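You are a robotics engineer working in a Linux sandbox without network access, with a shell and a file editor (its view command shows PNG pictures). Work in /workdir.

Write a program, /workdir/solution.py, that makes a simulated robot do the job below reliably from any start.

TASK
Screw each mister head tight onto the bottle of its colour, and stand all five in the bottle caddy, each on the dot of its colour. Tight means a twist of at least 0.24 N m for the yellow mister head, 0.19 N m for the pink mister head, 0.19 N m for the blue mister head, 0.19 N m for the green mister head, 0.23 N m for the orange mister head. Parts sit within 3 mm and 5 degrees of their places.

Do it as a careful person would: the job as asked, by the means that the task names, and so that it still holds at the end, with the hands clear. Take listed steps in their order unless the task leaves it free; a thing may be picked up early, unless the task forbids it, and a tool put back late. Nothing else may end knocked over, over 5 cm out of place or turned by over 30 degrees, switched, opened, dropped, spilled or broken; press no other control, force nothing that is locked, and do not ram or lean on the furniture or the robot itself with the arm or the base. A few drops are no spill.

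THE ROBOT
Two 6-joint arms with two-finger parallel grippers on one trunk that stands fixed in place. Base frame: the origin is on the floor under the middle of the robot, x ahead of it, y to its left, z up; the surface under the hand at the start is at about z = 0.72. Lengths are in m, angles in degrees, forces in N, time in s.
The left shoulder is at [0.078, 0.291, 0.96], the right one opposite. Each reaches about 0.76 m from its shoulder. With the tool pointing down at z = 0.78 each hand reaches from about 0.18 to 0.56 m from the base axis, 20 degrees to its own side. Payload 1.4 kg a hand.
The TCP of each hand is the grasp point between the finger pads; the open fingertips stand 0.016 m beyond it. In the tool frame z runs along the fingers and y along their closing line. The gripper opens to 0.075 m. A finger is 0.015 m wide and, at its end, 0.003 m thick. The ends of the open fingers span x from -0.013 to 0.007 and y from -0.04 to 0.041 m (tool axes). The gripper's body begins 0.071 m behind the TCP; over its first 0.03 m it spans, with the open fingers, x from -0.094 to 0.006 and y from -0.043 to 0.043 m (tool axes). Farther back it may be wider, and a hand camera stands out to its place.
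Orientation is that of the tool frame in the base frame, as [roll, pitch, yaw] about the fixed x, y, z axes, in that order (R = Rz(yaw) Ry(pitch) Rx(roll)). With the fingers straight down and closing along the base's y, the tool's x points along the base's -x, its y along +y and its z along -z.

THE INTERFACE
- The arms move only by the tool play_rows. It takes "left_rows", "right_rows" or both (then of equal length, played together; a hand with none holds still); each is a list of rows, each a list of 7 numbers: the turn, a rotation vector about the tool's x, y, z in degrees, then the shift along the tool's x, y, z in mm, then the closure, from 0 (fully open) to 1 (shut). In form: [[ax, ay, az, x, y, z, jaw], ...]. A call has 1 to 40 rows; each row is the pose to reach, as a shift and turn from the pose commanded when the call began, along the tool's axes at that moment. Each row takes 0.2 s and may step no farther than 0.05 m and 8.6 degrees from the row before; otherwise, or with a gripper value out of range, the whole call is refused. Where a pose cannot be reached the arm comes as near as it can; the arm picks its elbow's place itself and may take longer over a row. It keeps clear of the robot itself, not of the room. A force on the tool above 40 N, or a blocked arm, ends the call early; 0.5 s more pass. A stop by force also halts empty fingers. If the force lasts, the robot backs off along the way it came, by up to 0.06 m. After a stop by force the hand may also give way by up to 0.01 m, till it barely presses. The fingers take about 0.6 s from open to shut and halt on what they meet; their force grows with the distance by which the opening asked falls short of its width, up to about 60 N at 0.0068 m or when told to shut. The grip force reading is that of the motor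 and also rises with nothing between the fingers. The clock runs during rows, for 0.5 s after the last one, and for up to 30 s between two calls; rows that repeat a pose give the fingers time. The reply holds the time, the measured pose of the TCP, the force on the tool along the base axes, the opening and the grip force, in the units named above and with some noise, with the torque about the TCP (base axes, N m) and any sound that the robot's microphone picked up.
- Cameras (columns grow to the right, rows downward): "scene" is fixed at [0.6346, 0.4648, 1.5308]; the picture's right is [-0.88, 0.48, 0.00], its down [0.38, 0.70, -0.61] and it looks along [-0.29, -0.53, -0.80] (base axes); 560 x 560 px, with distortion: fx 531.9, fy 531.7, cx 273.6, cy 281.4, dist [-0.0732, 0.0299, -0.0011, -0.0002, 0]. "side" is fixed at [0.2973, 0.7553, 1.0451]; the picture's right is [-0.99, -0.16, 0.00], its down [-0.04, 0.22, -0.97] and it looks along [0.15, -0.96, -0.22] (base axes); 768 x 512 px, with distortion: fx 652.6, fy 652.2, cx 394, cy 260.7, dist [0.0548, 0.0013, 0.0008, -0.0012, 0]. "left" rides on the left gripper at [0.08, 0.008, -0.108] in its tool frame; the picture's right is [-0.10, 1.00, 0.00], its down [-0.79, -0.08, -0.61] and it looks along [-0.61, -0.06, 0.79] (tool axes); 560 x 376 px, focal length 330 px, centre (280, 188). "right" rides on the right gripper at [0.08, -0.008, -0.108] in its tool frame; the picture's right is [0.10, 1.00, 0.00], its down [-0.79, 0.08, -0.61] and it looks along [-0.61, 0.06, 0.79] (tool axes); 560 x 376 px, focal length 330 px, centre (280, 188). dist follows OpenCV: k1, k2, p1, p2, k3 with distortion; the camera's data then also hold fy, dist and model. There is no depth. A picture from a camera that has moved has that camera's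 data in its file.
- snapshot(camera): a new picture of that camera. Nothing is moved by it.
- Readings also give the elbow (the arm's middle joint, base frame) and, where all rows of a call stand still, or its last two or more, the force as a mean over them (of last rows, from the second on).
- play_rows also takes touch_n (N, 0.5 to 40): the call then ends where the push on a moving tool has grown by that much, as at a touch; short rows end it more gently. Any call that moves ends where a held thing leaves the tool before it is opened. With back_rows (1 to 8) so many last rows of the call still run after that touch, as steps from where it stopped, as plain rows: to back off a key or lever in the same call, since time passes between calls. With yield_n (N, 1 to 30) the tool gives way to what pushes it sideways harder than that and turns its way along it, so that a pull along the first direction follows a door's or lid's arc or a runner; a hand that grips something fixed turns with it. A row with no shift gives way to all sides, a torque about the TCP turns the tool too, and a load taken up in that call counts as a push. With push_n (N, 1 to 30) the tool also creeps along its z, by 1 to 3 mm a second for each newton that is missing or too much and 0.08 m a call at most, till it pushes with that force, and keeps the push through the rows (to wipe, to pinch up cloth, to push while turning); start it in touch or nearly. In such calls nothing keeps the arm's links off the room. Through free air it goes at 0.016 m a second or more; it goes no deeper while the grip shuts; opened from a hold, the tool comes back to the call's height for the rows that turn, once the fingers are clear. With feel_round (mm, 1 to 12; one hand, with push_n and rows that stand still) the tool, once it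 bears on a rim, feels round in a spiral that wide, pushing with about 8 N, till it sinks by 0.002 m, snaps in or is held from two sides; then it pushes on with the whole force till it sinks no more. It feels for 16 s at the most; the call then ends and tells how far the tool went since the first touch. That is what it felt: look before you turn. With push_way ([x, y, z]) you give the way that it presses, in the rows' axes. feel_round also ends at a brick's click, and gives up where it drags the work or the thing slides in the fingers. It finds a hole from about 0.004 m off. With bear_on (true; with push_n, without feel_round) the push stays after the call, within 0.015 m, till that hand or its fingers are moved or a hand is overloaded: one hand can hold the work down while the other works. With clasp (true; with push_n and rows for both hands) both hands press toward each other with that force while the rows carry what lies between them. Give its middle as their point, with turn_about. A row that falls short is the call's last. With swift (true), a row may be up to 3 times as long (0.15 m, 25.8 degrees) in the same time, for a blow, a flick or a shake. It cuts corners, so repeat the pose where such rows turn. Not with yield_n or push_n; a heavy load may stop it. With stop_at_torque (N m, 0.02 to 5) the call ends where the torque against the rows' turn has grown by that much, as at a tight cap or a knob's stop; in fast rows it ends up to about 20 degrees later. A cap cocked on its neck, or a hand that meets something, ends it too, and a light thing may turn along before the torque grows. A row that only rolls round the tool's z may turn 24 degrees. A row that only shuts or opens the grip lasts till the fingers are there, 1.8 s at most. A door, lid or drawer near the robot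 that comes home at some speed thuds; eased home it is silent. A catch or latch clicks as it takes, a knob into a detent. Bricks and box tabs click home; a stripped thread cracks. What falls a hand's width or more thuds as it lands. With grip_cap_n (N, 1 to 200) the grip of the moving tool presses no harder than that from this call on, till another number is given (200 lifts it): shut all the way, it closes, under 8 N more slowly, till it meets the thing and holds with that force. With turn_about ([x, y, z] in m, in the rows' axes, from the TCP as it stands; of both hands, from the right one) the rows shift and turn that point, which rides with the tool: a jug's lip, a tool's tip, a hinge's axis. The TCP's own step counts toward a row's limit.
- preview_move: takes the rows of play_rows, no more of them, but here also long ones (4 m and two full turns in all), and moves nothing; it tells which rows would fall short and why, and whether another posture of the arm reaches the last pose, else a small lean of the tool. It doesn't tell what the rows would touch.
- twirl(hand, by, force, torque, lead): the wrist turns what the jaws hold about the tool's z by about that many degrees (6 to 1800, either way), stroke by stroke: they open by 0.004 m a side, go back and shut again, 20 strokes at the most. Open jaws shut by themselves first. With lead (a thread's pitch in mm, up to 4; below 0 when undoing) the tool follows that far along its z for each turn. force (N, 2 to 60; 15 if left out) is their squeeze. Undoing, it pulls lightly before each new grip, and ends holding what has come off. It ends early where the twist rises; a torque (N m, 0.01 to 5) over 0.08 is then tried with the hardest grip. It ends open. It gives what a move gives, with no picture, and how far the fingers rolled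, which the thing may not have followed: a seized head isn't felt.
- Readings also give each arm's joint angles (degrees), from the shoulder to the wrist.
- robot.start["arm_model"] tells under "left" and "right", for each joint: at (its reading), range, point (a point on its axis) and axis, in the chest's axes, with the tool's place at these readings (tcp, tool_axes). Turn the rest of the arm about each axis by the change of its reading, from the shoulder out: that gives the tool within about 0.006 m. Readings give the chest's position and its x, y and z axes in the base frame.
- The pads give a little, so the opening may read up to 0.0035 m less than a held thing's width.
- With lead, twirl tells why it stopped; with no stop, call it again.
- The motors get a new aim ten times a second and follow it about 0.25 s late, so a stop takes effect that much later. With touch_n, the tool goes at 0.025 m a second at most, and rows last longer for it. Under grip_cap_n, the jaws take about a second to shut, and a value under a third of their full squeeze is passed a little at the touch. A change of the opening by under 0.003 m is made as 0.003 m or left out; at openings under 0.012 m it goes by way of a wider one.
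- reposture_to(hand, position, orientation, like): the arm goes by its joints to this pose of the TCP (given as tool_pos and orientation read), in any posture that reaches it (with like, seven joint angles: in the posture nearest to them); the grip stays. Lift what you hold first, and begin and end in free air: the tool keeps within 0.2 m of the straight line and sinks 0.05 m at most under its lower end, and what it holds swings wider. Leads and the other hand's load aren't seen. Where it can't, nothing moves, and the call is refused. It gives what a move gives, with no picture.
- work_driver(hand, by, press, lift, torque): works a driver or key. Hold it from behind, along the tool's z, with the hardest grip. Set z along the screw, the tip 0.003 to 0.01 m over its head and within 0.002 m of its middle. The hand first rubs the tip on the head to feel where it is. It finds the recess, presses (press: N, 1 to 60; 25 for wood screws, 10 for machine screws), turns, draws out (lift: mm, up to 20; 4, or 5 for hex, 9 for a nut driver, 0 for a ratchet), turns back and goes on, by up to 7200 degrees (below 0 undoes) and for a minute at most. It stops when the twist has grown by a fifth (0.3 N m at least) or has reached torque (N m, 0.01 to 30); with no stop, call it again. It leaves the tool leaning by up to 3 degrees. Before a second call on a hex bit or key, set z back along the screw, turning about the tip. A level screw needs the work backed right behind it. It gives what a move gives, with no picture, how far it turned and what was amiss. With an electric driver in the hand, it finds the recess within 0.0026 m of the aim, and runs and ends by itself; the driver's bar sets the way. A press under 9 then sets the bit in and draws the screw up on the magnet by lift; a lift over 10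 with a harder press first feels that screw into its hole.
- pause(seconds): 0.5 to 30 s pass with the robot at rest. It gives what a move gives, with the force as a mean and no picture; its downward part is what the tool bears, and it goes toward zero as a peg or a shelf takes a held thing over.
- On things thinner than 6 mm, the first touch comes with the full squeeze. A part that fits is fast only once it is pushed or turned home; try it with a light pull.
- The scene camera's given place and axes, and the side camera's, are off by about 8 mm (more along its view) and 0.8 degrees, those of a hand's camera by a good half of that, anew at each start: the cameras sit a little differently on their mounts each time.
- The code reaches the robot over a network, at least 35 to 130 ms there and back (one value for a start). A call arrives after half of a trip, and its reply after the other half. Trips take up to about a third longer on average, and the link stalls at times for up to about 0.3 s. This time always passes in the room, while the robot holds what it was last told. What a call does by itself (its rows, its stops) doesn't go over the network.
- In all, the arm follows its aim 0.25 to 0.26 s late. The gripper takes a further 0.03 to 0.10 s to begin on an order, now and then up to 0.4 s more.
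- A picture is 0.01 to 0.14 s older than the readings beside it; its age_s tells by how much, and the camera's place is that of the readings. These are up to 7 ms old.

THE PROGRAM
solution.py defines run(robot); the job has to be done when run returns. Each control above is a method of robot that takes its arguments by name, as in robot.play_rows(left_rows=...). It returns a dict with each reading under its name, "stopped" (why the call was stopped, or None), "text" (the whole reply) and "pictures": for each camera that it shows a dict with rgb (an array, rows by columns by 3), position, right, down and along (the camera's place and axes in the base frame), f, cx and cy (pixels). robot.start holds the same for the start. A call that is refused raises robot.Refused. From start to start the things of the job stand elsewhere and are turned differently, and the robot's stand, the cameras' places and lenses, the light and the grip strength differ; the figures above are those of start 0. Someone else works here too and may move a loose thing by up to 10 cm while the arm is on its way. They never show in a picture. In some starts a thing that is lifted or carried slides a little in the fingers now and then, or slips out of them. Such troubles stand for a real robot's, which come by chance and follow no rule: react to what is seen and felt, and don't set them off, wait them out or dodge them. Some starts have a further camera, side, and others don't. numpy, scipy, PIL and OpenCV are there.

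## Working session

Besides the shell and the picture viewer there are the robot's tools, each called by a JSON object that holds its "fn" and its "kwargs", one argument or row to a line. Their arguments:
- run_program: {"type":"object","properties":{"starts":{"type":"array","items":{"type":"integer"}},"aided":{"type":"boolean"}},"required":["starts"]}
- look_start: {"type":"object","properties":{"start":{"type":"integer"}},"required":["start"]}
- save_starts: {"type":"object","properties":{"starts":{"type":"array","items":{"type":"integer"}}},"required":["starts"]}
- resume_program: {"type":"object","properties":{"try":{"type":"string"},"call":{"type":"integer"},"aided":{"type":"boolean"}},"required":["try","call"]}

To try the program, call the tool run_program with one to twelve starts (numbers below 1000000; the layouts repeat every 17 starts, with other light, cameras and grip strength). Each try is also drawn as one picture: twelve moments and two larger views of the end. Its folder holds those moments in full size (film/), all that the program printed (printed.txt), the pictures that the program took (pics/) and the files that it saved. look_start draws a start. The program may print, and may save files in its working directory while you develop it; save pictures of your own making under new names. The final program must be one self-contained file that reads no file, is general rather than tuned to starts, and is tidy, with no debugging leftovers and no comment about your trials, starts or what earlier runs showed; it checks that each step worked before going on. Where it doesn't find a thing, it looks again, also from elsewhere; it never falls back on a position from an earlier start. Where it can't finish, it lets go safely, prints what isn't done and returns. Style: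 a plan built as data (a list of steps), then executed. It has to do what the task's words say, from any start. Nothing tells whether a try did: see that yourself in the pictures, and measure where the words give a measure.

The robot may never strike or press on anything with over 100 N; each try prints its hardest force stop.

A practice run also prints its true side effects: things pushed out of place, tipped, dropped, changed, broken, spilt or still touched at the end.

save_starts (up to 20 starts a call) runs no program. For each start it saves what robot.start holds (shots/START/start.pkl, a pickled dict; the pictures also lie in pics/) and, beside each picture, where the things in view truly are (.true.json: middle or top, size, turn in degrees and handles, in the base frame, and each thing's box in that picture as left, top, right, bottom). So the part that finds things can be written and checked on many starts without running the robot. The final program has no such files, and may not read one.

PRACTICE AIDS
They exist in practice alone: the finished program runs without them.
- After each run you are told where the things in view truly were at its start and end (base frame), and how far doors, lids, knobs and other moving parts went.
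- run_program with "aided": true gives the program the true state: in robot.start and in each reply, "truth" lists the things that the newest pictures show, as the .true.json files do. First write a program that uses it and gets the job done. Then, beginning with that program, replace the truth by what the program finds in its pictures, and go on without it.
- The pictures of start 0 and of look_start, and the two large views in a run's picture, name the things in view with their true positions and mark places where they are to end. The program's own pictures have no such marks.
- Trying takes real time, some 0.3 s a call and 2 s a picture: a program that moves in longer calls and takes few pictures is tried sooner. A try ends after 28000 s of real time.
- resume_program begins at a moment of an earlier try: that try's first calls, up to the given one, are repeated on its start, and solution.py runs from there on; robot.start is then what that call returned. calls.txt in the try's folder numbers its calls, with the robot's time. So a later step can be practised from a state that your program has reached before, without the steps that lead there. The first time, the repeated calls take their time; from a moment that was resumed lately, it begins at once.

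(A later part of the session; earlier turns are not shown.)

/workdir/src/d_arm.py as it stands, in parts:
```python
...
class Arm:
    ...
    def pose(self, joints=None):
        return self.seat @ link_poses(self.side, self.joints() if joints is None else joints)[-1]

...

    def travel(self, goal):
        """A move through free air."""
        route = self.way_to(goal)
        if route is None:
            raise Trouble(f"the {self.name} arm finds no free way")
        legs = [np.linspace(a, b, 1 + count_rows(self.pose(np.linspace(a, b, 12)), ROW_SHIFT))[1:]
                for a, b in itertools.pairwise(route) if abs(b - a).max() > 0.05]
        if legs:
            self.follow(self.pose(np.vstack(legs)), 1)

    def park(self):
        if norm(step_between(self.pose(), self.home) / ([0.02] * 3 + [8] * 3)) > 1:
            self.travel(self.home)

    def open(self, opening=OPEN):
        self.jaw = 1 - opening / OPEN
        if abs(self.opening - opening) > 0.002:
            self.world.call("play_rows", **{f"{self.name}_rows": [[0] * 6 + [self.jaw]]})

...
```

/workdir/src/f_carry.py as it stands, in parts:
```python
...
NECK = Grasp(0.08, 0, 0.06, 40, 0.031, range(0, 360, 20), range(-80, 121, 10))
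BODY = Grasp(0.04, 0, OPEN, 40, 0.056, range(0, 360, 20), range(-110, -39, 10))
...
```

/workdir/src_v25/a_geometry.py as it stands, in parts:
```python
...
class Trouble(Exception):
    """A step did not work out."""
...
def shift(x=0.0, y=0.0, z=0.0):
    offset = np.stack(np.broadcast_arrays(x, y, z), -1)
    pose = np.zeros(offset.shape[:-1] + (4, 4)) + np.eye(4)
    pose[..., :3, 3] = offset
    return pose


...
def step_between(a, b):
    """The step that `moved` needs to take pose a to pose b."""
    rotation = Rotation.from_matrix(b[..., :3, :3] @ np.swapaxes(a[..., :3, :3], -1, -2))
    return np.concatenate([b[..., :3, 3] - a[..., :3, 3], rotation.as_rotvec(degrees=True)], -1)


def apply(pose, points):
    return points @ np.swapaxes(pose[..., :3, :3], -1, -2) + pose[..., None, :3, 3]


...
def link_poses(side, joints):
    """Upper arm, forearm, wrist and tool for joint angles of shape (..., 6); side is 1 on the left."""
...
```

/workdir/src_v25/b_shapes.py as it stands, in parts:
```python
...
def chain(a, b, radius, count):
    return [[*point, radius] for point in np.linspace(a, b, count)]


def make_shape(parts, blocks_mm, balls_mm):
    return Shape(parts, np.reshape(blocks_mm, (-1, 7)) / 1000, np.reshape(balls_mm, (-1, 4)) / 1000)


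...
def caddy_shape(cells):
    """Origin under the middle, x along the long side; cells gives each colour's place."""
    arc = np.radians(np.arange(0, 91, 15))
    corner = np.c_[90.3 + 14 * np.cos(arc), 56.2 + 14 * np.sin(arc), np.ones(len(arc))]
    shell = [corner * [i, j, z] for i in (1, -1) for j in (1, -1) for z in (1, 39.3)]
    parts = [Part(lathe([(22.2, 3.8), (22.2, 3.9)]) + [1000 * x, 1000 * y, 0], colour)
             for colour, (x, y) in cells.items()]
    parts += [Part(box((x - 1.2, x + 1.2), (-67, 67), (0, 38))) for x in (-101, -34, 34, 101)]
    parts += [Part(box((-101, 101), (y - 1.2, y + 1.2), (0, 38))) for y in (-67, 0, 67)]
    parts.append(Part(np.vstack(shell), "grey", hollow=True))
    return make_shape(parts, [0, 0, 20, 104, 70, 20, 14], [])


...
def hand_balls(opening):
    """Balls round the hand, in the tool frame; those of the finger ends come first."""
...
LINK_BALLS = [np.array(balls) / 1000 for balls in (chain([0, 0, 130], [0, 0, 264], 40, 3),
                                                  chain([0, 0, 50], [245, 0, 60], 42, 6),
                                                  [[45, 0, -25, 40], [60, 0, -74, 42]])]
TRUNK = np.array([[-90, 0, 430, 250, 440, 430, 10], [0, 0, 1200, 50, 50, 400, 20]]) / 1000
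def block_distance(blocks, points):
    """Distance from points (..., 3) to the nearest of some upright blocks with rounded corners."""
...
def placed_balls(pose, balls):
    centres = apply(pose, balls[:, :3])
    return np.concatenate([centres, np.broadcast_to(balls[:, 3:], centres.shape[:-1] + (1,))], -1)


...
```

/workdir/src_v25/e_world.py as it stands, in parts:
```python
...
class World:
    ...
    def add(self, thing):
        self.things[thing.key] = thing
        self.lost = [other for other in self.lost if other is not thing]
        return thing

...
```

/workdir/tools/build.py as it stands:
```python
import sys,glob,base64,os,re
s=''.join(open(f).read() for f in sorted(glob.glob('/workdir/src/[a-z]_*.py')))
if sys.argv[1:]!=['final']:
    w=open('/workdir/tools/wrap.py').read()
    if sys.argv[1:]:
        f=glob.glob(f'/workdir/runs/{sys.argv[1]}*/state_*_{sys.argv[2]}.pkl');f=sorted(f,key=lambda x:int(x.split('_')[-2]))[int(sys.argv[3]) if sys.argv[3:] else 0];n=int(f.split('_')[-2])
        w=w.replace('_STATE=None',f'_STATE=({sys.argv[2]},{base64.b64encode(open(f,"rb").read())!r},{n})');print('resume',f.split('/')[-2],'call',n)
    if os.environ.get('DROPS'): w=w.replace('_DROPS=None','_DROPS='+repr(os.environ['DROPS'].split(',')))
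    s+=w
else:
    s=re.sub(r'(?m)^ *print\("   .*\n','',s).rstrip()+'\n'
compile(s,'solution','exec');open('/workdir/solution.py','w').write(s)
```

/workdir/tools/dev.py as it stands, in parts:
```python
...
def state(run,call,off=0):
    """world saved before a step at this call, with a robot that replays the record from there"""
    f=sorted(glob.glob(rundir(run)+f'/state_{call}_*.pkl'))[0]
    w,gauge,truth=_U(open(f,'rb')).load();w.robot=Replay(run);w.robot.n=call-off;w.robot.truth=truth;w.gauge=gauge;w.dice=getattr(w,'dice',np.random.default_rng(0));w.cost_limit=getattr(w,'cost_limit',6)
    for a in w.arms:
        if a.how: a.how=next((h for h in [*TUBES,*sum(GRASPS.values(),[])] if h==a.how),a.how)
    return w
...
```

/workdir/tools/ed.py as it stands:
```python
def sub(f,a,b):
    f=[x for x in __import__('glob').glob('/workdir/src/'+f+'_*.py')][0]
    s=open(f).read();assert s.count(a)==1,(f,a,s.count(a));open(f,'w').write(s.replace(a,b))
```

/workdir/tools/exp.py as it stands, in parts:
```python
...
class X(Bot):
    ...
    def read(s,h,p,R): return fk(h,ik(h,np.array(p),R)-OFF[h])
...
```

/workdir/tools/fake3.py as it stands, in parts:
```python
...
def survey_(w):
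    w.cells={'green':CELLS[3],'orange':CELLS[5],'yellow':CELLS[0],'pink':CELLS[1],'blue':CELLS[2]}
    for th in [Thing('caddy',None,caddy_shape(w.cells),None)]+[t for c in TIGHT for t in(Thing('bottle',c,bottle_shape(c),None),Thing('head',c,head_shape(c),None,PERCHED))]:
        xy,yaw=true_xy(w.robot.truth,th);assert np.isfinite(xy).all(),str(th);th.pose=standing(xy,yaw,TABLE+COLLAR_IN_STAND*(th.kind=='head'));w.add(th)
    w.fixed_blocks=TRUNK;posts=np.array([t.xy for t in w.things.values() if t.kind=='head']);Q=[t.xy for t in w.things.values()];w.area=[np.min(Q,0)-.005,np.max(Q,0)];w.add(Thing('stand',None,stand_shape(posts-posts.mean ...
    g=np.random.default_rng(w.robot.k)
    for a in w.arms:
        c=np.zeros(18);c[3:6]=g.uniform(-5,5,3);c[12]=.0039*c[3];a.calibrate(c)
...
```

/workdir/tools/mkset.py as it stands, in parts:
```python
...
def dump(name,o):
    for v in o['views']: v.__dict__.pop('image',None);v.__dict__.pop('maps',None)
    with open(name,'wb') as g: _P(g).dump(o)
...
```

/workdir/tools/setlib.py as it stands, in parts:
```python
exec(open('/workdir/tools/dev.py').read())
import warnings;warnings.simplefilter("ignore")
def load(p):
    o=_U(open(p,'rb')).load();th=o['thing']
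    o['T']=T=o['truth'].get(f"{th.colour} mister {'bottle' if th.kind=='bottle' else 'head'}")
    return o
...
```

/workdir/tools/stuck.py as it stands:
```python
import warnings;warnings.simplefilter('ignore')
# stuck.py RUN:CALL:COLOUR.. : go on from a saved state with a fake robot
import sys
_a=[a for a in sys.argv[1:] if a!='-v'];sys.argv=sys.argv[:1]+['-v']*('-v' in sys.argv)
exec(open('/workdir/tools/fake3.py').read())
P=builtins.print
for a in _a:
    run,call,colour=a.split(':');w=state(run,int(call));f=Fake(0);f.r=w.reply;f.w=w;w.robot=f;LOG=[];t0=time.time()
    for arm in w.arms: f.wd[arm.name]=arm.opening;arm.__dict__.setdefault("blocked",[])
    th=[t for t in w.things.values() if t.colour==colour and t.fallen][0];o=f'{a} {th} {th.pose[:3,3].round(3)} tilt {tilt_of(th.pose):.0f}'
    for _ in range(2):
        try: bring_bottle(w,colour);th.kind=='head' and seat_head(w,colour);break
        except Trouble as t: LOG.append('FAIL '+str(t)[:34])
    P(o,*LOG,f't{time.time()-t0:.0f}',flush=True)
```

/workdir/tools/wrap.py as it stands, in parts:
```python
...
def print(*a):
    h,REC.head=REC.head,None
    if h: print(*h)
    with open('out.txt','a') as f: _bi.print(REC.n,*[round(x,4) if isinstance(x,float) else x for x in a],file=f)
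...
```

```bash
cd /workdir; cat > /tmp/body.py <<'E'
import pickle,numpy as np,glob,re,sys
from scipy.spatial.transform import Rotation as Ro
out=[];allj=[]
for fn in sorted(glob.glob('/workdir/runs/*/rec.pkl')):
    run=fn.split('/')[-2]
    if run<'019': continue
    f=open(fn,'rb');prev=pickle.load(f);n=0
    while True:
        try: nm,k,r=pickle.load(f)
        except Exception: break
        n+=1
        if nm!='play_rows': continue
        for a in ('left','right'):
            if a+'_rows' not in k: continue
            R0=Ro.from_euler('xyz',prev[a+'_orientation'],True);row=np.array(k[a+'_rows'][-1])
            p=np.array(prev[a+'_tool_pos'])+R0.apply(row[3:6]/1000);R=R0*Ro.from_rotvec(row[:3],True)
            dp=np.linalg.norm(p-r[a+'_tool_pos']);dr=np.degrees((R.inv()*Ro.from_euler('xyz',r[a+'_orientation'],True)).magnitude())
            l=[l for l in r['text'].split('\n') if 'out of reach' in l or 'would meet' in l]
            rec=dict(run=run,n=n,arm=a,j=r[a+'_joint angles'],j0=prev[a+'_joint angles'],dp=dp,dr=dr,text=l[0] if l else '',stopped=r['stopped'],opts=[x for x in k if 'rows' not in x],rows=len(k[a+'_rows']),pos=r[a+'_tool_pos'],allrows=k[a+'_rows'] if l else None,p0=prev[a+'_tool_pos'],o0=prev[a+'_orientation'])
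            out.append(rec)
        prev=r
pickle.dump(out,open('/workdir/out/moves.pkl','wb'))
E
time timeout 500 python /tmp/body.py; python - <<'E'
import pickle,numpy as np,re,collections
M=pickle.load(open('/workdir/out/moves.pkl','rb'));print(len(M))
C=collections.Counter()
for m in M:
    if m['text']: C[(m['arm'],tuple(sorted(set(re.findall(r'row \d+: ([a-z\' ]+)',m['text'])))),'big' if m['dp']>.03 or m['dr']>12 else 'small',m['run']=='031_start938')]+=1
for k,v in C.most_common(): print(v,k)
print('unexplained big:')
B=[m for m in M if not m['text'] and not m['stopped'] and (m['dp']>.03 or m['dr']>12)];print(len(B))
for m in B[:8]: print(m['run'],m['n'],m['arm'],round(m['dp'],3),round(m['dr']),m['opts'],m['rows'])
E
```

```text
48708
477 ('left', ("the arm would meet the robot's body",), 'big', True)
210 ('left', ("the arm would meet the robot's body",), 'big', False)
55 ('left', ("the arm would meet the robot's body",), 'small', False)
48 ('right', ("the arm would meet the robot's body",), 'small', False)
46 ('right', ("the arm would meet the robot's body",), 'big', False)
18 ('right', ('joint ',), 'small', False)
5 ('right', ('joint ',), 'big', False)
1 ('right', ('the arm would meet the other arm',), 'small', False)
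1 ('left', ('joint ',), 'small', False)
1 ('left', ('joint ',), 'big', False)
1 ('left', ("the arm would meet the robot's body",), 'small', True)
unexplained big:
11
022_start604 330 right 0.035 10 [] 10
029_start921 508 right 0.03 6 [] 11
029_start921 516 right 0.046 12 [] 6
031_start931 111 left 0.049 14 [] 5
031_start931 293 left 0.031 7 [] 6
031_start931 721 right 0.031 9 [] 16
031_start931 812 right 0.033 8 [] 6
031_start931 861 right 0.033 12 [] 15
real	0m21.049s
user	0m13.383s
sys	0m5.131s
```

```bash
cd /workdir; python - <<'E'
import pickle,numpy as np,re,collections
M=pickle.load(open('/workdir/out/moves.pkl','rb'))
B=[m for m in M if "robot's body" in m['text'] and m['run']!='031_start938']
import random;random.seed(1)
first=[m for i,m in enumerate(B) if i==0 or B[i-1]['run']!=m['run'] or m['n']-B[i-1]['n']>3]
print(len(B),len(first))
for m in random.sample(first,26): print(m['run'][:3],m['run'][9:],m['n'],m['arm'][0],np.round(m['j']).astype(int)[[0,1,3,4,5,6]],np.round(m['pos'],2),f"dp {m['dp']:.3f} dr {m['dr']:.0f}",m['rows'],re.sub(r".*can: ",'',m['text']).replace("the arm would meet the robot's body; ",'')[:70])
E
```

```text
359 254
020 407 61 l [ -4 -18 136  56  41 -19] [0.23 0.19 0.95] dp 0.020 dr 6 10 row 9 (row 9: short by 0.018 m and 5.0 degrees)
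024 807 595 l [-11 -25 133  67  55 -20] [0.21 0.24 0.96] dp 0.078 dr 22 10 row 6 (row 6: short by 0.004 m and 1.0 degrees)
027 915 830 l [ -8 -48 134  75  66 -18] [0.17 0.26 0.98] dp 0.072 dr 19 11 row 7 (row 7: short by 0.009 m and 2.0 degrees)
027 913 133 l [ 67  44  88  33  75 -69] [ 0.24 -0.14  0.79] dp 0.034 dr 1 8 row 4 (row 4: short by 0.006 m and 0.0 degrees)
027 911 301 r [-26  -9 137  74  38 -55] [ 0.2  -0.25  0.94] dp 0.007 dr 2 10 row 9 (row 9: short by 0.004 m and 2.0 degrees)
020 402 380 l [-24 -17 137  72  46 -45] [0.2  0.26 0.94] dp 0.031 dr 11 10 row 8 (row 8: short by 0.012 m and 4.0 degrees)
021 508 338 l [-11 -19 135  63  44 -28] [0.22 0.22 0.95] dp 0.034 dr 10 10 row 8 (row 8: short by 0.013 m and 4.0 degrees)
020 406 60 l [ -9 -21 134  63  46 -23] [0.22 0.22 0.96] dp 0.041 dr 12 10 row 8 (row 8: short by 0.02 m and 6.0 degrees)
023 711 335 l [-20 -25 134  68  60 -21] [0.21 0.28 0.95] dp 0.084 dr 24 9 row 5 (row 5: short by 0.012 m and 3.0 degrees)
027 910 684 l [-22 -18 135  76  49 -44] [0.19 0.26 0.95] dp 0.025 dr 10 10 row 8 (row 8: short by 0.008 m and 3.0 degrees)
023 709 354 l [-14 -26 134  70  53 -29] [0.2  0.25 0.96] dp 0.063 dr 18 10 row 7 (row 7: short by 0.019 m and 5.0 degrees)
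023 709 723 l [-14 -25 134  70  53 -29] [0.2  0.25 0.96] dp 0.065 dr 18 10 row 7 (row 7: short by 0.018 m and 5.0 degrees)
026 904 266 l [-13 -22 133  69  51 -28] [0.21 0.24 0.96] dp 0.063 dr 18 10 row 7 (row 7: short by 0.019 m and 5.0 degrees)
023 702 196 l [-13 -58 142  81  49 -65] [0.15 0.24 0.96] dp 0.010 dr 4 12 row 11 (row 11: short by 0.009 m and 4.0 degrees)
027 912 669 r [  40   10  141   27   72 -118] [ 0.25 -0.12  0.79] dp 0.044 dr 2 13 row 1 (row 1: short by 0.003 m and 0.0 degrees)
021 505 153 l [-13 -25 134  69  54 -27] [0.2  0.25 0.96] dp 0.066 dr 19 10 row 7 (row 7: short by 0.02 m and 5.0 degrees)
020 404 599 l [  9 -23 146  35  44   3] [0.22 0.15 0.93] dp 0.024 dr 6 12 row 11 (row 11: short by 0.025 m and 6.0 degrees)
023 710 532 r [  6 -26 143  40  54  -1] [ 0.24 -0.18  0.93] dp 0.064 dr 16 12 row 9 (row 9: short by 0.011 m and 2.0 degrees)
019 307 257 r [  0 -23 160  18  54  17] [ 0.24 -0.19  0.87] dp 0.103 dr 71 13 row 1 (row 1: short by 0.003 m and 3.0 degrees)
029 925 914 l [ 49 -32 145  48 117  35] [0.21 0.2  0.91] dp 0.128 dr 25 19 row 11 (row 11: short by 0.007 m and 3.0 degrees)
027 915 225 r [-12 -27 134  66  55 -23] [ 0.21 -0.25  0.96] dp 0.082 dr 22 10 row 6 (row 6: short by 0.006 m and 1.0 degrees)
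023 704 315 l [-28 -15 139  78  43 -61] [0.18 0.26 0.94] dp 0.012 dr 4 10 row 9 (row 9: short by 0.011 m and 4.0 degrees)
023 707 543 r [-12 -22 134  66  51 -22] [ 0.22 -0.24  0.96] dp 0.071 dr 20 10 row 7 (row 7: short by 0.024 m and 6.0 degrees)
024 810 763 l [ -8 -23 137  56  46 -18] [0.23 0.22 0.95] dp 0.049 dr 14 10 row 8 (row 8: short by 0.024 m and 7.0 degrees)
031 936 117 l [-11  37 138  42  83 100] [0.2  0.26 0.74] dp 0.008 dr 0 8 row 7 (row 7: short by 0.008 m and 0.0 degrees)
027 911 663 r [  3 -23 142  42  45  -3] [ 0.23 -0.17  0.94] dp 0.046 dr 11 12 row 10 (row 10: short by 0.02 m and 5.0 degrees)
```

```bash
cd /workdir; cat > /tmp/fitb.py <<'E'
import warnings;warnings.simplefilter('ignore')
import pickle,numpy as np,glob
for f in sorted(glob.glob('/workdir/src/[ab]_*.py')): exec(open(f).read())
M=pickle.load(open('/workdir/out/moves.pkl','rb'))
seen=set();E=[];N=[]
for m in M:
    j=np.array(m['j'])[[0,1,3,4,5,6]];key=(m['run'],m['arm'],tuple((j/3).round()))
    if key in seen: continue
    seen.add(key);(E if "robot's body" in m['text'] else N).append((1 if m['arm']=='left' else -1,j,m))
print(len(E),len(N))
hb=hand_balls(.06)
def parts(side,j):
    up,fore,wr,tool=link_poses(side,j)
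    return np.vstack([placed_balls(tool,hb),placed_balls(wr,LINK_BALLS[2])]),up
def dists(side,j):
    b,up=parts(side,j);c=b[:,:3]
    post=np.hypot(np.hypot(c[:,0]-.06,c[:,1]-.3*side),np.maximum(0,c[:,2]-.96))-b[:,3]
    l=apply(inv(up),c);upper=np.hypot(np.hypot(l[:,0],l[:,1]),l[:,2]-np.clip(l[:,2],0,.264))-b[:,3]
    tr=block_distance(TRUNK,c)-b[:,3]
    return [post.min(),post.argmin(),upper.min(),upper.argmin(),tr.min(),tr.argmin(),l[upper.argmin(),2]]
DE=np.array([dists(s,j) for s,j,m in E]);DN=np.array([dists(s,j) for s,j,m in N])
np.set_printoptions(precision=3,suppress=True,linewidth=160)
hi=np.array([m['pos'][2]>.85 for s,j,m in E])
for nm,D in(('ev hi',DE[hi]),('ev lo',DE[~hi]),('none',DN)):
    print(nm,len(D))
    for i,t in((0,'post'),(2,'upper'),(4,'trunk')): print('  ',t,np.percentile(D[:,i],[0,.3,1,5,25,50,75,95,100]),np.bincount(D[:,i+1].astype(int)).argsort()[::-1][:3])
print(np.percentile(DE[hi,6],[0,5,50,95,100]))
pickle.dump((E,N,DE,DN),open('/tmp/en.pkl','wb'))
E
timeout 500 python /tmp/fitb.py
```

```text
211 28331
ev hi 194
   post [0.031 0.031 0.047 0.05  0.057 0.063 0.067 0.074 0.398] [12 27 34]
   upper [0.024 0.026 0.027 0.032 0.034 0.035 0.035 0.049 0.241] [12 27 19]
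   trunk [0.003 0.016 0.034 0.061 0.083 0.088 0.093 0.102 0.113] [ 2  0 27]
ev lo 17
   post [0.054 0.056 0.061 0.09  0.169 0.196 0.379 0.408 0.409] [12 41 42]
   upper [0.034 0.039 0.051 0.115 0.147 0.183 0.248 0.263 0.263] [42  4 15]
   trunk [-0.01  -0.01  -0.01  -0.008 -0.007  0.001  0.004  0.021  0.06 ] [31 41 36]
none 28331
   post [0.049 0.084 0.102 0.166 0.24  0.305 0.36  0.432 0.544] [12 37  4]
   upper [0.029 0.059 0.081 0.109 0.178 0.232 0.249 0.259 0.264] [12  4 42]
   trunk [-0.01   0.013  0.029  0.045  0.087  0.145  0.212  0.293  0.424] [12  2  0]
[-0.048 -0.016  0.049  0.063  0.358]
```

```bash
cd /workdir; cat > /tmp/fit2.py <<'E'
import warnings;warnings.simplefilter('ignore')
import pickle,numpy as np,glob,re
for f in sorted(glob.glob('/workdir/src/[ab]_*.py')): exec(open(f).read())
E,N,DE,DN=pickle.load(open('/tmp/en.pkl','rb'))
np.set_printoptions(precision=3,suppress=True,linewidth=160)
def cam(side,j):
    up,fore,wr,tool=link_poses(side,j);l=(inv(up)@tool@shift(.095,0,-.128))[:3,3]
    return l,np.linalg.norm(l-[0,0,np.clip(l[2],-.03,.264)])
CE=[cam(s,j) for s,j,m in E];d=np.array([c[1] for c in CE]);dn=np.array([cam(s,j)[1] for s,j,m in N])
print('events',np.percentile(d,[0,5,25,50,75,80,85,90,95]));print('none',np.percentile(dn,[0,.1,.3,.5,1,2]))
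print('count none under',[(t,(dn<t).sum(),(d<t).sum()) for t in(.06,.065,.07,.075,.08,.09)])
for (s,j,m),c,D in zip(E,CE,DE):
    if c[1]>.063 or m['run']=='031_start938': print(m['run'][:3],m['run'][9:],m['n'],m['arm'][0],j.round().astype(int),np.round(m['pos'],2),'cam',c[0],round(c[1],3),'trunk',D[4].round(3),int(D[5]),'post',D[0].round(3),int(D[1]))
E
timeout 500 python /tmp/fit2.py | cut -c1-150 | head -50
```

```text
events [0.032 0.053 0.055 0.056 0.057 0.057 0.064 0.106 0.269]
none [0.05  0.066 0.08  0.088 0.102 0.123]
count none under [(0.06, np.int64(5), np.int64(174)), (0.065, np.int64(21), np.int64(181)), (0.07, np.int64(41), np.int64(183)), (0.075, np.int64(57),
020 402 496 l [ -9 -59 147  69  49 -83] [0.19 0.24 0.95] cam [ 0.053  0.079 -0.055] 0.098 trunk 0.067 0 post 0.063 19
020 404 300 r [-13 -11 144  45  80  18] [ 0.22 -0.3   0.86] cam [0.047 0.048 0.018] 0.067 trunk 0.038 22 post 0.062 12
020 407 227 l [  1 -62 141  74  62 -97] [0.19 0.26 0.98] cam [ 0.113  0.104 -0.039] 0.154 trunk 0.085 0 post 0.067 27
020 407 335 l [  3 -64 142  74  61 -99] [0.19 0.25 0.98] cam [ 0.114  0.102 -0.043] 0.154 trunk 0.086 0 post 0.067 27
020 407 522 l [  6 -66 144  72  62 -99] [0.19 0.25 0.97] cam [ 0.11   0.103 -0.05 ] 0.152 trunk 0.081 0 post 0.067 27
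021 512 58 l [-22 -18 133  78  51 -40] [0.19 0.26 0.95] cam [0.046 0.044 0.059] 0.064 trunk 0.07 2 post 0.074 12
022 603 711 l [ 76  48  94  -5 120   1] [ 0.27 -0.2   0.79] cam [0.36  0.017 0.171] 0.361 trunk -0.01 12 post 0.368 12
023 702 196 l [-13 -58 142  81  49 -65] [0.15 0.24 0.96] cam [0.028 0.069 0.012] 0.074 trunk 0.091 0 post 0.058 12
023 704 315 l [-28 -15 139  78  43 -61] [0.18 0.26 0.94] cam [0.036 0.055 0.009] 0.066 trunk 0.053 2 post 0.057 12
024 801 56 l [-15 -52 143  77  49 -88] [0.18 0.25 0.96] cam [ 0.069  0.079 -0.041] 0.105 trunk 0.078 0 post 0.062 27
024 801 226 l [-12 -54 144  75  50 -85] [0.18 0.25 0.96] cam [ 0.064  0.08  -0.041] 0.103 trunk 0.076 0 post 0.063 27
024 801 479 l [-15 -52 142  78  49 -88] [0.18 0.25 0.96] cam [ 0.069  0.08  -0.04 ] 0.106 trunk 0.078 0 post 0.062 27
024 801 566 l [-13 -54 143  77  49 -86] [0.18 0.25 0.96] cam [ 0.063  0.079 -0.039] 0.102 trunk 0.077 0 post 0.061 27
026 903 320 l [ 23 -29 141  54  60  12] [0.17 0.16 0.94] cam [ 0.046 -0.045  0.057] 0.064 trunk 0.048 2 post 0.07 12
026 904 533 r [ 44  23 121  52  79  52] [ 0.18 -0.1   0.82] cam [0.168 0.115 0.087] 0.204 trunk 0.004 0 post 0.196 0
026 904 890 r [ 69  53  66  61  88 -58] [0.25 0.11 0.81] cam [ 0.247 -0.116  0.29 ] 0.274 trunk 0.005 41 post 0.396 12
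026 910 293 r [ 45   0 162 -29  62 -42] [ 0.24 -0.05  0.83] cam [ 0.172 -0.064 -0.13 ] 0.209 trunk 0.012 38 post 0.172 42
026 910 296 r [ 46   5 163 -35  62 -42] [ 0.23 -0.05  0.81] cam [ 0.184 -0.064 -0.128] 0.218 trunk 0.004 36 post 0.167 42
026 910 297 r [ 47   8 163 -38  62 -41] [ 0.23 -0.04  0.81] cam [ 0.194 -0.063 -0.124] 0.224 trunk 0.003 39 post 0.169 42
026 910 577 l [ 64  54  73  62  68 -91] [ 0.23 -0.09  0.77] cam [0.332 0.114 0.28 ] 0.352 trunk -0.002 31 post 0.38 24
026 910 588 l [ 63  54  74  61  68 -92] [ 0.23 -0.09  0.77] cam [0.336 0.114 0.276] 0.355 trunk -0.001 31 post 0.379 24
026 910 589 l [ 63  54  74  61  68 -92] [ 0.23 -0.09  0.77] cam [0.336 0.114 0.275] 0.355 trunk -0.003 31 post 0.379 24
027 910 684 l [-22 -18 135  76  49 -44] [0.19 0.26 0.95] cam [0.044 0.047 0.044] 0.064 trunk 0.065 2 post 0.067 12
027 912 658 r [  40   10  141   28   72 -118] [ 0.25 -0.12  0.79] cam [ 0.294 -0.105 -0.021] 0.312 trunk 0.001 41 post 0.18 41
027 913 100 l [ 67  46  85  36  75 -69] [ 0.24 -0.14  0.79] cam [0.338 0.115 0.229] 0.357 trunk -0.008 31 post 0.409 19
027 913 111 l [ 67  45  86  34  75 -68] [ 0.24 -0.14  0.79] cam [0.339 0.115 0.222] 0.358 trunk -0.007 31 post 0.408 19
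029 921 816 l [ 46   6 151  11 104 -90] [0.29 0.18 0.8 ] cam [0.194 0.144 0.005] 0.242 trunk 0.009 13 post 0.178 16
029 925 914 l [ 49 -32 145  48 117  35] [0.21 0.2  0.91] cam [ 0.048 -0.053 -0.017] 0.071 trunk 0.061 0 post 0.067 12
031 931 763 r [70 43 68 67 92 97] [0.18 0.15 0.88] cam [0.299 0.137 0.34 ] 0.338 trunk 0.003 0 post 0.398 31
031 931 779 l [-14 -15 144  69  54 -78] [0.17 0.26 0.89] cam [ 0.068  0.088 -0.038] 0.112 trunk 0.026 0 post 0.074 27
031 935 279 l [ 71  34 100  29 101 -35] [ 0.25 -0.08  0.82] cam [0.256 0.085 0.133] 0.27 trunk 0.004 31 post 0.297 12
031 936 117 l [-11  37 138  42  83 100] [0.2  0.26 0.74] cam [ 0.233 -0.14   0.025] 0.272 trunk -0.008 41 post 0.1 41
031 936 129 l [-14  34 138  44  84 101] [0.2  0.27 0.75] cam [ 0.229 -0.14   0.023] 0.269 trunk -0.008 41 post 0.102 41
031 938 219 l [-11 -24 134  67  54 -23] [0.21 0.24 0.96] cam [0.051 0.021 0.056] 0.055 trunk 0.087 2 post 0.066 12
031 938 486 l [-11 -23 134  68  53 -24] [0.21 0.24 0.96] cam [0.05  0.023 0.054] 0.055 trunk 0.086 2 post 0.065 12
031 938 530 l [-25 -10 151  47  35 -40] [0.22 0.24 0.88] cam [ 0.02   0.02  -0.048] 0.033 trunk 0.035 12 post 0.031 12
031 938 549 l [-25  -9 150  47  36 -37] [0.22 0.24 0.88] cam [ 0.022  0.018 -0.043] 0.032 trunk 0.04 12 post 0.031 12
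```

```bash
cd /workdir; sed -n 143,152p src/b_shapes.py; cat > /tmp/fit3.py <<'E'
import warnings;warnings.simplefilter('ignore')
import pickle,numpy as np,glob,re
for f in sorted(glob.glob('/workdir/src/[ab]_*.py')): exec(open(f).read())
E,N,DE,DN=pickle.load(open('/tmp/en.pkl','rb'))
np.set_printoptions(precision=3,suppress=True,linewidth=160)
hb=hand_balls(.06)
def B(L):
    s=np.array([x[0] for x in L]);j=np.array([x[1] for x in L]);o=np.zeros((len(L),len(hb)+2,4))
    for side in(1,-1):
        up,fore,wr,tool=link_poses(side,j[s==side]);o[s==side]=np.concatenate([placed_balls(tool,hb),placed_balls(wr,LINK_BALLS[2])],1)
    return o
be,bn=B([e for e,D in zip(E,DE) if D[4]>.02]),B(N)
for r,top in((.055,1.005),(.06,1.01),(.06,1.02),(.065,1.0),(.065,1.01)):
    blocks=np.array([[.06,.3*s,(top+.86)/2,r,r,(top-.86)/2,r] for s in(1,-1)])
    g=lambda b:(block_distance(blocks,b[...,:3])-b[...,3]).min(1)
    print(r,top,'events',np.percentile(g(be),[0,5,50,90,95,100]),'none<0,10,25mm',[(g(bn)<t).sum() for t in(0,.01,.025)],len(bn))
E
timeout 500 python /tmp/fit3.py; grep -n "TRUNK\|LINK_BALLS" src/*.py
```

```text
def block_distance(blocks, points):
    """Distance from points (..., 3) to the nearest of some upright blocks with rounded corners."""
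    over = abs(points[..., None, :] - blocks[:, :3]) - blocks[:, 3:6]
    x, y = over[..., 0] + blocks[:, 6], over[..., 1] + blocks[:, 6]
    side = np.hypot(np.maximum(x, 0), np.maximum(y, 0)) + np.minimum(np.maximum(x, y), 0) - blocks[:, 6]
    outside = np.hypot(np.maximum(side, 0), np.maximum(over[..., 2], 0))
    return (outside + np.minimum(np.maximum(side, over[..., 2]), 0)).min(-1)


def placed_balls(pose, balls):
0.055 1.005 events [-0.024 -0.013  0.     0.01   0.013  0.038] none<0,10,25mm [np.int64(13), np.int64(29), np.int64(74)] 28331
0.06 1.01 events [-0.029 -0.018 -0.005  0.005  0.008  0.033] none<0,10,25mm [np.int64(20), np.int64(40), np.int64(115)] 28331
0.06 1.02 events [-0.029 -0.024 -0.012 -0.004 -0.002  0.023] none<0,10,25mm [np.int64(20), np.int64(40), np.int64(148)] 28331
0.065 1.0 events [-0.034 -0.02   0.005  0.014  0.017  0.034] none<0,10,25mm [np.int64(27), np.int64(45), np.int64(142)] 28331
0.065 1.01 events [-0.034 -0.022 -0.005  0.004  0.008  0.032] none<0,10,25mm [np.int64(29), np.int64(45), np.int64(147)] 28331
src/b_shapes.py:137:LINK_BALLS = [np.array(balls) / 1000 for balls in (chain([0, 0, 130], [0, 0, 264], 40, 3),
src/b_shapes.py:140:TRUNK = np.array([[-90, 0, 430, 250, 440, 430, 10], [0, 0, 1200, 50, 50, 400, 20]]) / 1000
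src/d_arm.py:75:        groups = [(tool, hand_balls(self.opening if opening is None else opening)), *zip(links, LINK_BALLS)]
src/e_world.py:20:        self.arms, self.fixed_blocks = (self.left, self.right), TRUNK
src/e_world.py:90:        self.fixed_blocks = np.vstack([TRUNK, block])
src/e_world.py:94:            self.fixed_blocks = TRUNK
```

```bash
cd /workdir; grep -n "NECK\b\|\.travel(\|GRASPS" src/*.py | cut -c1-190; sed -n 1,75p src/g_job.py
```

```text
src/d_arm.py:189:            self.travel(self.home)
src/d_arm.py:239:                self.travel(tools[k])
src/e_world.py:109:                        arm.travel(pose)
src/f_carry.py:6:NECK = Grasp(0.08, 0, 0.06, 40, 0.031, range(0, 360, 20), range(-80, 121, 10))
src/f_carry.py:15:GRASPS = {"bottle": [NECK, BODY], "head": [SHROUD, COLLAR, COLLAR_REVERSED]}
src/f_carry.py:16:GRASPS["mister"] = [how._replace(height=COLLAR_TIGHT + how.height) for how in GRASPS["head"]] + [BODY]
src/f_carry.py:17:MISTER_TOP = GRASPS["mister"][0]
src/f_carry.py:66:    grasps = grasps or GRASPS[thing.kind][:None if thing.fallen else 1]
src/f_carry.py:129:        arm.travel(carry.source @ carry.grip @ shift(z=-BACK_OFF))
src/f_carry.py:153:    arm.travel(shift(z=LIFT[arm.load.kind]) @ goal @ arm.grip)
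src/f_carry.py:252:    giver.travel(pose @ giver.grip)
src/f_carry.py:253:    taker.travel(pose @ grip @ shift(z=-BACK_OFF))
src/g_job.py:169:            right.travel(tools[0])
src/g_job.py:170:            left.travel(IN_AIR @ SIDE_GRIP @ shift(z=-0.07))
# ---------------------------------------------------------------- the job

THREAD_PITCH = 0.004
STROKE = np.arange(140, -51, -10)    # headings of the right hand while it turns a head on the table
THREAD_HOLDS = 170                   # turn after which a bottle can be lifted by its head
TRIAL_LIFT = 0.03
ALL_YAWS = np.arange(-180, 180, 15)

# Where a mister is tightened: tilted so that the left hand holds it from the side and the right has a long stroke.
IN_AIR = make_pose([0.388, -0.054, 0.975], Rotation.from_rotvec([31, -35, 0], degrees=True)) @ shift(z=-0.037)
AIR_STROKE = np.arange(136, -65, -5)
SIDE_GRIP = shift(z=0.019) @ pointing(-94, 90)
SPARE_TORQUE = 0.25
ON_DOT = 0.0022


def spot_costs(world, thing, spots):
    """What it costs to screw a head on at each of these places; fallen things need room to be picked up."""
    ignore = [thing, world.things.get(("head", thing.colour))]
    tools = standing(spots.T)[:, None] @ shift(z=COLLAR_RESTING + SHROUD.height) @ pointing(STROKE[::3])
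    swept = placed_balls(standing(spots.T), np.array([[0, 0, 0.005, 0.038], [0, 0, 0.12, 0.04]]))
    cost = world.right.strain(tools, SHROUD.opening, ignore).max(-1) + crowding(world.room_beside(swept, ignore))
    for other in world.things.values():
        if other.fallen and not other.holder and other is not thing:
            cost += 12 * np.maximum(0, 0.13 - norm(spots - other.xy, axis=1))
    return cost


def work_spot(world, thing):
    """A free place on the table, no nearer to its edge than the things stood, in all turns."""
    spots = np.array(list(itertools.product(world.area[0][0] + np.arange(0, 0.2, 0.01), np.arange(-0.1, 0.12, 0.01))))
    return standing(spots[(spot_costs(world, thing, spots) + 0.3 * abs(spots[:, 1])).argmin()], ALL_YAWS)


def ready_to_turn(world, thing):
    """Whether the right hand holds the thing from straight above."""
    return thing.holder is world.right and tilt_of(world.right.grip @ DOWN) < 6


def survey(world, _):
    if not world.area:
        world.survey()


def find_parts(world, colour):
    for thing in sorted(world.lost, key=lambda thing: ("caddy", "mister", "bottle", "head").index(thing.kind)):
        if thing.colour in (colour, None):
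            world.locate(thing)


def bring_bottle(world, colour):
    """Stands the bottle, with its head if that is on already, where the right hand can turn the head."""
    thing = world.things.get(("mister", colour)) or world.the("bottle", colour)
    ready = world.tube_in_neck(colour) if thing.kind == "bottle" else thing.tight or ready_to_turn(world, thing)
    if ready and not thing.fallen:
        return
    here, there = spot_costs(world, thing, np.array([thing.xy, work_spot(world, thing)[0, :2, 3]]))
    if here < there + 0.4 and not (thing.fallen or thing.holder):
        return
    carry = fetch(world, thing, lambda **options: plan_carry(world.arms, thing, work_spot(world, thing), **options))
    set_down(world, carry.arm, carry.goal)


def seat_head(world, colour):
    if ("mister", colour) in world.things or world.seated(colour):
        return
    bottle, head = world.the("bottle", colour), world.the("head", colour)

    def seat(yaw):
        return standing(bottle.xy, yaw, TABLE + COLLAR_RESTING)

    def regrasps(goal, grip):
        lost = (STROKE[0] + 5 - yaw_of(goal @ grip @ DOWN)) % 360
        return 0.25 * (lost > 25) + 0.4 * (lost % 180 > 25)
```

```bash
cd /workdir; grep -n "travel" tools/wrap.py tools/fake3.py | cut -c1-200; python - <<'E'
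import pickle,numpy as np,re
M=pickle.load(open('/workdir/out/moves.pkl','rb'))
for m in M:
    if 'joint ' in m['text'] and (m['dp']>.02 or m['dr']>8): print(m['run'],m['n'],m['arm'],round(m['dp'],3),round(m['dr']),m['opts'],m['rows'],m['text'][-90:])
T=[m for m in M if not m['text'] and not m['stopped'] and not m['opts'] and m['rows']>5]
e=np.array([np.hypot(m['dp']/.04,m['dr']/15) for m in T]);print(len(T),np.percentile(e,[50,90,99,99.9]),(e>1).sum())
E
python - <<'E'
exec(open('/workdir/tools/ed.py').read())
sub('b','''chain([0, 0, 130], [0, 0, 264], 40, 3),''','''chain([0, 0, 197], [0, 0, 264], 40, 2),''')
sub('b','''TRUNK = np.array([[-90, 0, 430, 250, 440, 430, 10], [0, 0, 1200, 50, 50, 400, 20]]) / 1000''',
'''SHOULDERS = [[60, y, 940, 60, 60, 80, 60] for y in (300, -300)]
TRUNK = np.array([[-90, 0, 430, 250, 440, 430, 10], [0, 0, 1200, 50, 50, 400, 20], *SHOULDERS]) / 1000''')
sub('d','''    def travel(self, goal):
        """A move through free air."""
''','''    def head_for(self, goal):
        """A move through free air, as far as the robot lets the arm go."""
''')
sub('d','''    def park(self):
        if norm(step_between(self.pose(), self.home) / ([0.02] * 3 + [8] * 3)) > 1:
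            self.travel(self.home)
''','''    def is_near(self, pose, reach, degrees):
        return norm(step_between(self.pose(), pose) / np.repeat([reach, degrees], 3)) < 1

    def travel(self, goal):
        """A move through free air that has to arrive."""
        self.head_for(goal)
        if not self.is_near(goal, 0.04, 15):
            self.blocked.append(goal)
            raise Trouble(f"the {self.name} arm fell short of its goal")

    def park(self):
        if not self.is_near(self.home, 0.02, 8):
            self.head_for(self.home)
''')
sub('d','''                self.travel(tools[k])''','''                self.head_for(tools[k])''')
sub('e','''                        arm.travel(pose)''','''                        arm.head_for(pose)''')
sub('f','''GRASPS = {"bottle": [NECK, BODY],''','''GRASPS = {"bottle": [NECK, NECK._replace(opening=0.042), BODY],''')
E
```

```text
tools/fake3.py:54:    q=s.joints(poses);m=s.margin(q).min();c=s.clearance(q).min() if sys._getframe(1).f_code.co_name=='travel' else 1
019_start310 61 right 0.021 0 [] 7 row 5 (row 5: joint 4 at its end (1 is at the shoulder); short by 0.012 m and 0.0 degrees)
022_start606 350 left 0.056 4 ['touch_n'] 9 row 2 (row 2: joint 6 at its end (1 is at the shoulder); short by 0.008 m and 2.0 degrees)
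027_start912 653 right 0.069 7 [] 13 row 9 (row 9: joint 6 at its end (1 is at the shoulder); short by 0.015 m and 7.0 degrees)
027_start912 656 right 0.097 5 ['touch_n'] 15 row 4 (row 4: joint 6 at its end (1 is at the shoulder); short by 0.009 m and 1.0 degrees)
027_start912 668 right 0.045 3 ['touch_n'] 6 row 1 (row 1: joint 6 at its end (1 is at the shoulder); short by 0.007 m and 2.0 degrees)
027_start912 677 right 0.046 0 [] 7 row 2 (row 2: joint 6 at its end (1 is at the shoulder); short by 0.009 m and 0.0 degrees)
027_start912 678 right 0.046 0 [] 7 row 2 (row 2: joint 6 at its end (1 is at the shoulder); short by 0.009 m and 0.0 degrees)
24607 [0.0786224  0.1244256  0.17622765 0.31189319] 7
```

```bash
cd /workdir; sed -i "s/co_name=='travel'/co_name=='head_for'/" tools/fake3.py; sed -i "s/w.gauge=gauge;w.dice=/w.gauge=gauge;w.fixed_blocks=TRUNK;w.dice=/" tools/dev.py; python tools/build.py; ls runs/031_start937 | grep state_ | sort -t_ -k2 -n | awk -F_ '$2>=457 && $2<=520' | tr '\n' ' '; ls runs/031_start931 | grep state_ | sort -t_ -k2 -n | awk -F_ '$2>=40 && $2<=130' | tr '\n' ' '; awk '$1>=457 && $1<=503' runs/031_start937/out.txt | cut -c1-150 | grep -v "watch\|UNSEEN" | head; awk '$1>=41 && $1<=131' runs/031_start931/out.txt | cut -c1-150 | grep -v "watch" | head -20
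```

```text
state_458_19.pkl state_503_20.pkl state_503_26.pkl state_519_27.pkl state_42_1.pkl state_83_2.pkl 457    stopped: stopped in row 5 (left hand): the held thing left the tool; the commanded pose is now the measured one
457 bring bottle: the green bottle slipped out of the left hand
494 ## 19 find_parts green t 788.4
503    recognise the green bottle 0.8885 [0.491 0.129 0.745] 86.1354
503    TRUE ([0.487, 0.079, 0.749], -11.0, 87)
503 ## 20 bring_bottle green t 868.2
503 bring bottle: no way to carry the green bottle was found
503 ## 20 bring_bottle green t 868.2
503 bring bottle: no way to carry the green bottle was found
503 ## 20 bring_bottle green t 868.2
41 bring bottle: the yellow bottle slipped out of the left hand
74 ## 1 find_parts yellow t 90.6
83    recognise the yellow bottle 0.8089 [0.406 0.312 0.746] 86.0269
83    TRUE ([0.394, 0.35, 0.749], 15.0, 87)
87 ## 2 bring_bottle yellow t 167.4
87    grasp l ye-b d[-0.5 -0.3 -0.3] tilt 86.5 e[-0.3 1.3 -1. ] T87
89    felt 0.0564 0.056
91    carry left  h 0.040 pitch 9 twist 0 cost 1.67 w 0.0558 goal [ 0.331 -0.15 ] heading 1
94    set_down l ye-b* d[1.6 0.3 0.4] tilt 87.0 e[-1.3 0.3 -0. ] T87
99    set_down l ye-b d[2.9 -1. -0.4] tilt 87.0 e[0.7 0.1 0.7] T87
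102    grasp l or-h d[-13.7 15.9 0.1] tilt 0.8 e[-13.2 17. 0.1] T0 | ye-b d[-2.2 -0.3 -0.3] tilt 88.1 e[-0.3 -0.2 -0.5] T87
109    felt 0.0546 0.031
114    grasp l or-h d[ 9.4 -13.8 -0.3] tilt 1.2 e[-4.6 3.1 -0.2] T0 | ye-b UNSEEN
117    search r -c d[-30. 1.3 -0. ] e[-0.6 1. -0. ] | ye-b d[7.8 -0.3 -1.2] tilt 86.7 e[0.2 0.7 -0.6] T87
120    grasp l ye-b d[0.5 -1.3 -0.3] tilt 86.3 e[0.8 -0.6 -0.5] T87
127    felt 0.0387 0.031
129    carry left  h 0.080 pitch 50 twist 0 cost 2.52 w 0.0312 goal [ 0.261 -0.1  ] heading 35
131 bring bottle: the yellow bottle slipped out of the left hand
```

```bash
cd /workdir; python - <<'E'
exec(open('/workdir/tools/ed.py').read())
sub('b','''    return make_shape(parts, [0, 0, 20, 104, 70, 20, 14], [])''','''    return make_shape(parts, [0, 0, 20, 109, 75, 20, 19], [])    # a wide block, since fingers catch in its lattice''')
sub('f','''GRASPS = {"bottle": [NECK, NECK._replace(opening=0.042), BODY],''','''GRASPS = {"bottle": [NECK, NECK._replace(opening=0.042), BODY],''')
E
python - <<'E'
s=open('/workdir/tools/dev.py').read()
if 'caddy_shape(w.cells)' not in s:
    s=s.replace("    for a in w.arms:\n        if a.how:","    if ('caddy',None) in w.things: w.things['caddy',None].shape=caddy_shape(w.cells)\n    for a in w.arms:\n        if a.how:",1);open('/workdir/tools/dev.py','w').write(s)
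E
python tools/build.py; timeout 500 python tools/stuck.py 031_start937:503:green 031_start931:83:yellow 029_start925:698:green 2>&1 | cut -c1-260
```

```text
031_start937:503:green the green bottle [0.491 0.129 0.745] tilt 86 FAIL no way to carry the green bottle w FAIL no way to carry the green bottle w t26
031_start931:83:yellow the yellow bottle [0.406 0.312 0.746] tilt 86 bLB-70/0:1.3 bLC-40/0:0.3 t55
029_start925:698:green the green bottle [0.477 0.19  0.745] tilt 87 bLC-50/0:3.4 t11
```

```bash
cd /workdir; (timeout 560 python tools/fake3.py 0 1 2 3 4 5 6 7 8 > /tmp/f1.txt 2>&1 &  timeout 560 python tools/fake3.py 9 10 11 12 13 14 15 16 > /tmp/f2.txt 2>&1; wait); cat /tmp/f1.txt /tmp/f2.txt | grep -E "calls|FAIL|Error|Not done|\[|^[a-z]" | cut -c1-130 | head -50
```

```text
0 calls 330 rows 2657 pics 112 cpu 22 
1 calls 331 rows 2684 pics 111 cpu 22 
2 calls 340 rows 2719 pics 113 cpu 23 
3 calls 328 rows 2651 pics 110 cpu 20 
     bL0/0:0.0 [travel m1 c28] hR10/0:0.1 mR*0/0:0.0 mR*0/0:0.0
4 calls 340 rows 2717 pics 114 cpu 22 
5 calls 333 rows 2673 pics 110 cpu 18 
     bL0/0:0.0 hR20/-25:0.2 mR*0/0:0.0 mR*0/0:0.0 [travel m1 c9]
6 calls 348 rows 2795 pics 116 cpu 22 
7 calls 326 rows 2676 pics 111 cpu 22 
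8 calls 311 rows 2507 pics 106 cpu 19 
9 calls 311 rows 2631 pics 107 cpu 22 
10 calls 344 rows 2733 pics 115 cpu 21 
11 calls 355 rows 2778 pics 118 cpu 22 
12 calls 332 rows 2714 pics 112 cpu 23 
13 calls 345 rows 2795 pics 113 cpu 21 
14 calls 310 rows 2531 pics 106 cpu 18 
15 calls 340 rows 2762 pics 115 cpu 23 
16 calls 345 rows 2728 pics 116 cpu 23 
```

```bash
cd /workdir; cp -r src src_v26; python tools/build.py final; cp solution.py out/final_v26.py; awk 'length>120' solution.py | wc -l; grep -c "print(" solution.py; grep -n "print(" solution.py; python - <<'E'
import ast,re
s=open('/workdir/solution.py').read();t=ast.parse(s)
names=set()
for n in ast.walk(t):
    if isinstance(n,(ast.FunctionDef,ast.ClassDef)): names.add(n.name)
for n in t.body:
    if isinstance(n,ast.Assign):
        for x in ast.walk(n.targets[0]):
            if isinstance(x,ast.Name): names.add(x.id)
    if isinstance(n,(ast.Import,ast.ImportFrom)): names|={(a.asname or a.name).split('.')[0] for a in n.names}
print([n for n in names if len(re.findall(r'\b'+n+r'\b',s))<2 and not n.startswith('__')], len(s.splitlines()))
E
grep -n -i -E "open\(['\"]|truth|pickle|trial|start [0-9]|earlier" solution.py | cut -c1-140
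```

```text
0
2
1912:            print(f"{action.__name__.replace('_', ' ')}: {trouble}")
1938:        print(f"Not done: {task}.")
['run'] 1938
816:        trial = Thing(thing.kind, thing.colour, thing.shape, pose, FALLEN)
818:            found, sought = refine(views, [trial], (6,), hiding=others)
819:        results.append((found[trial] / (sought[trial] + 20), trial.pose))
1617:TRIAL_LIFT = 0.03
1719:            mister.pose[:3, 3] + [0, 0, 0.03], tried, passing=[tool, shift(z=-TRIAL_LIFT) @ tool]):
1749:    arm.line(shift(z=TRIAL_LIFT) @ arm.pose(), stride=0.008)
```

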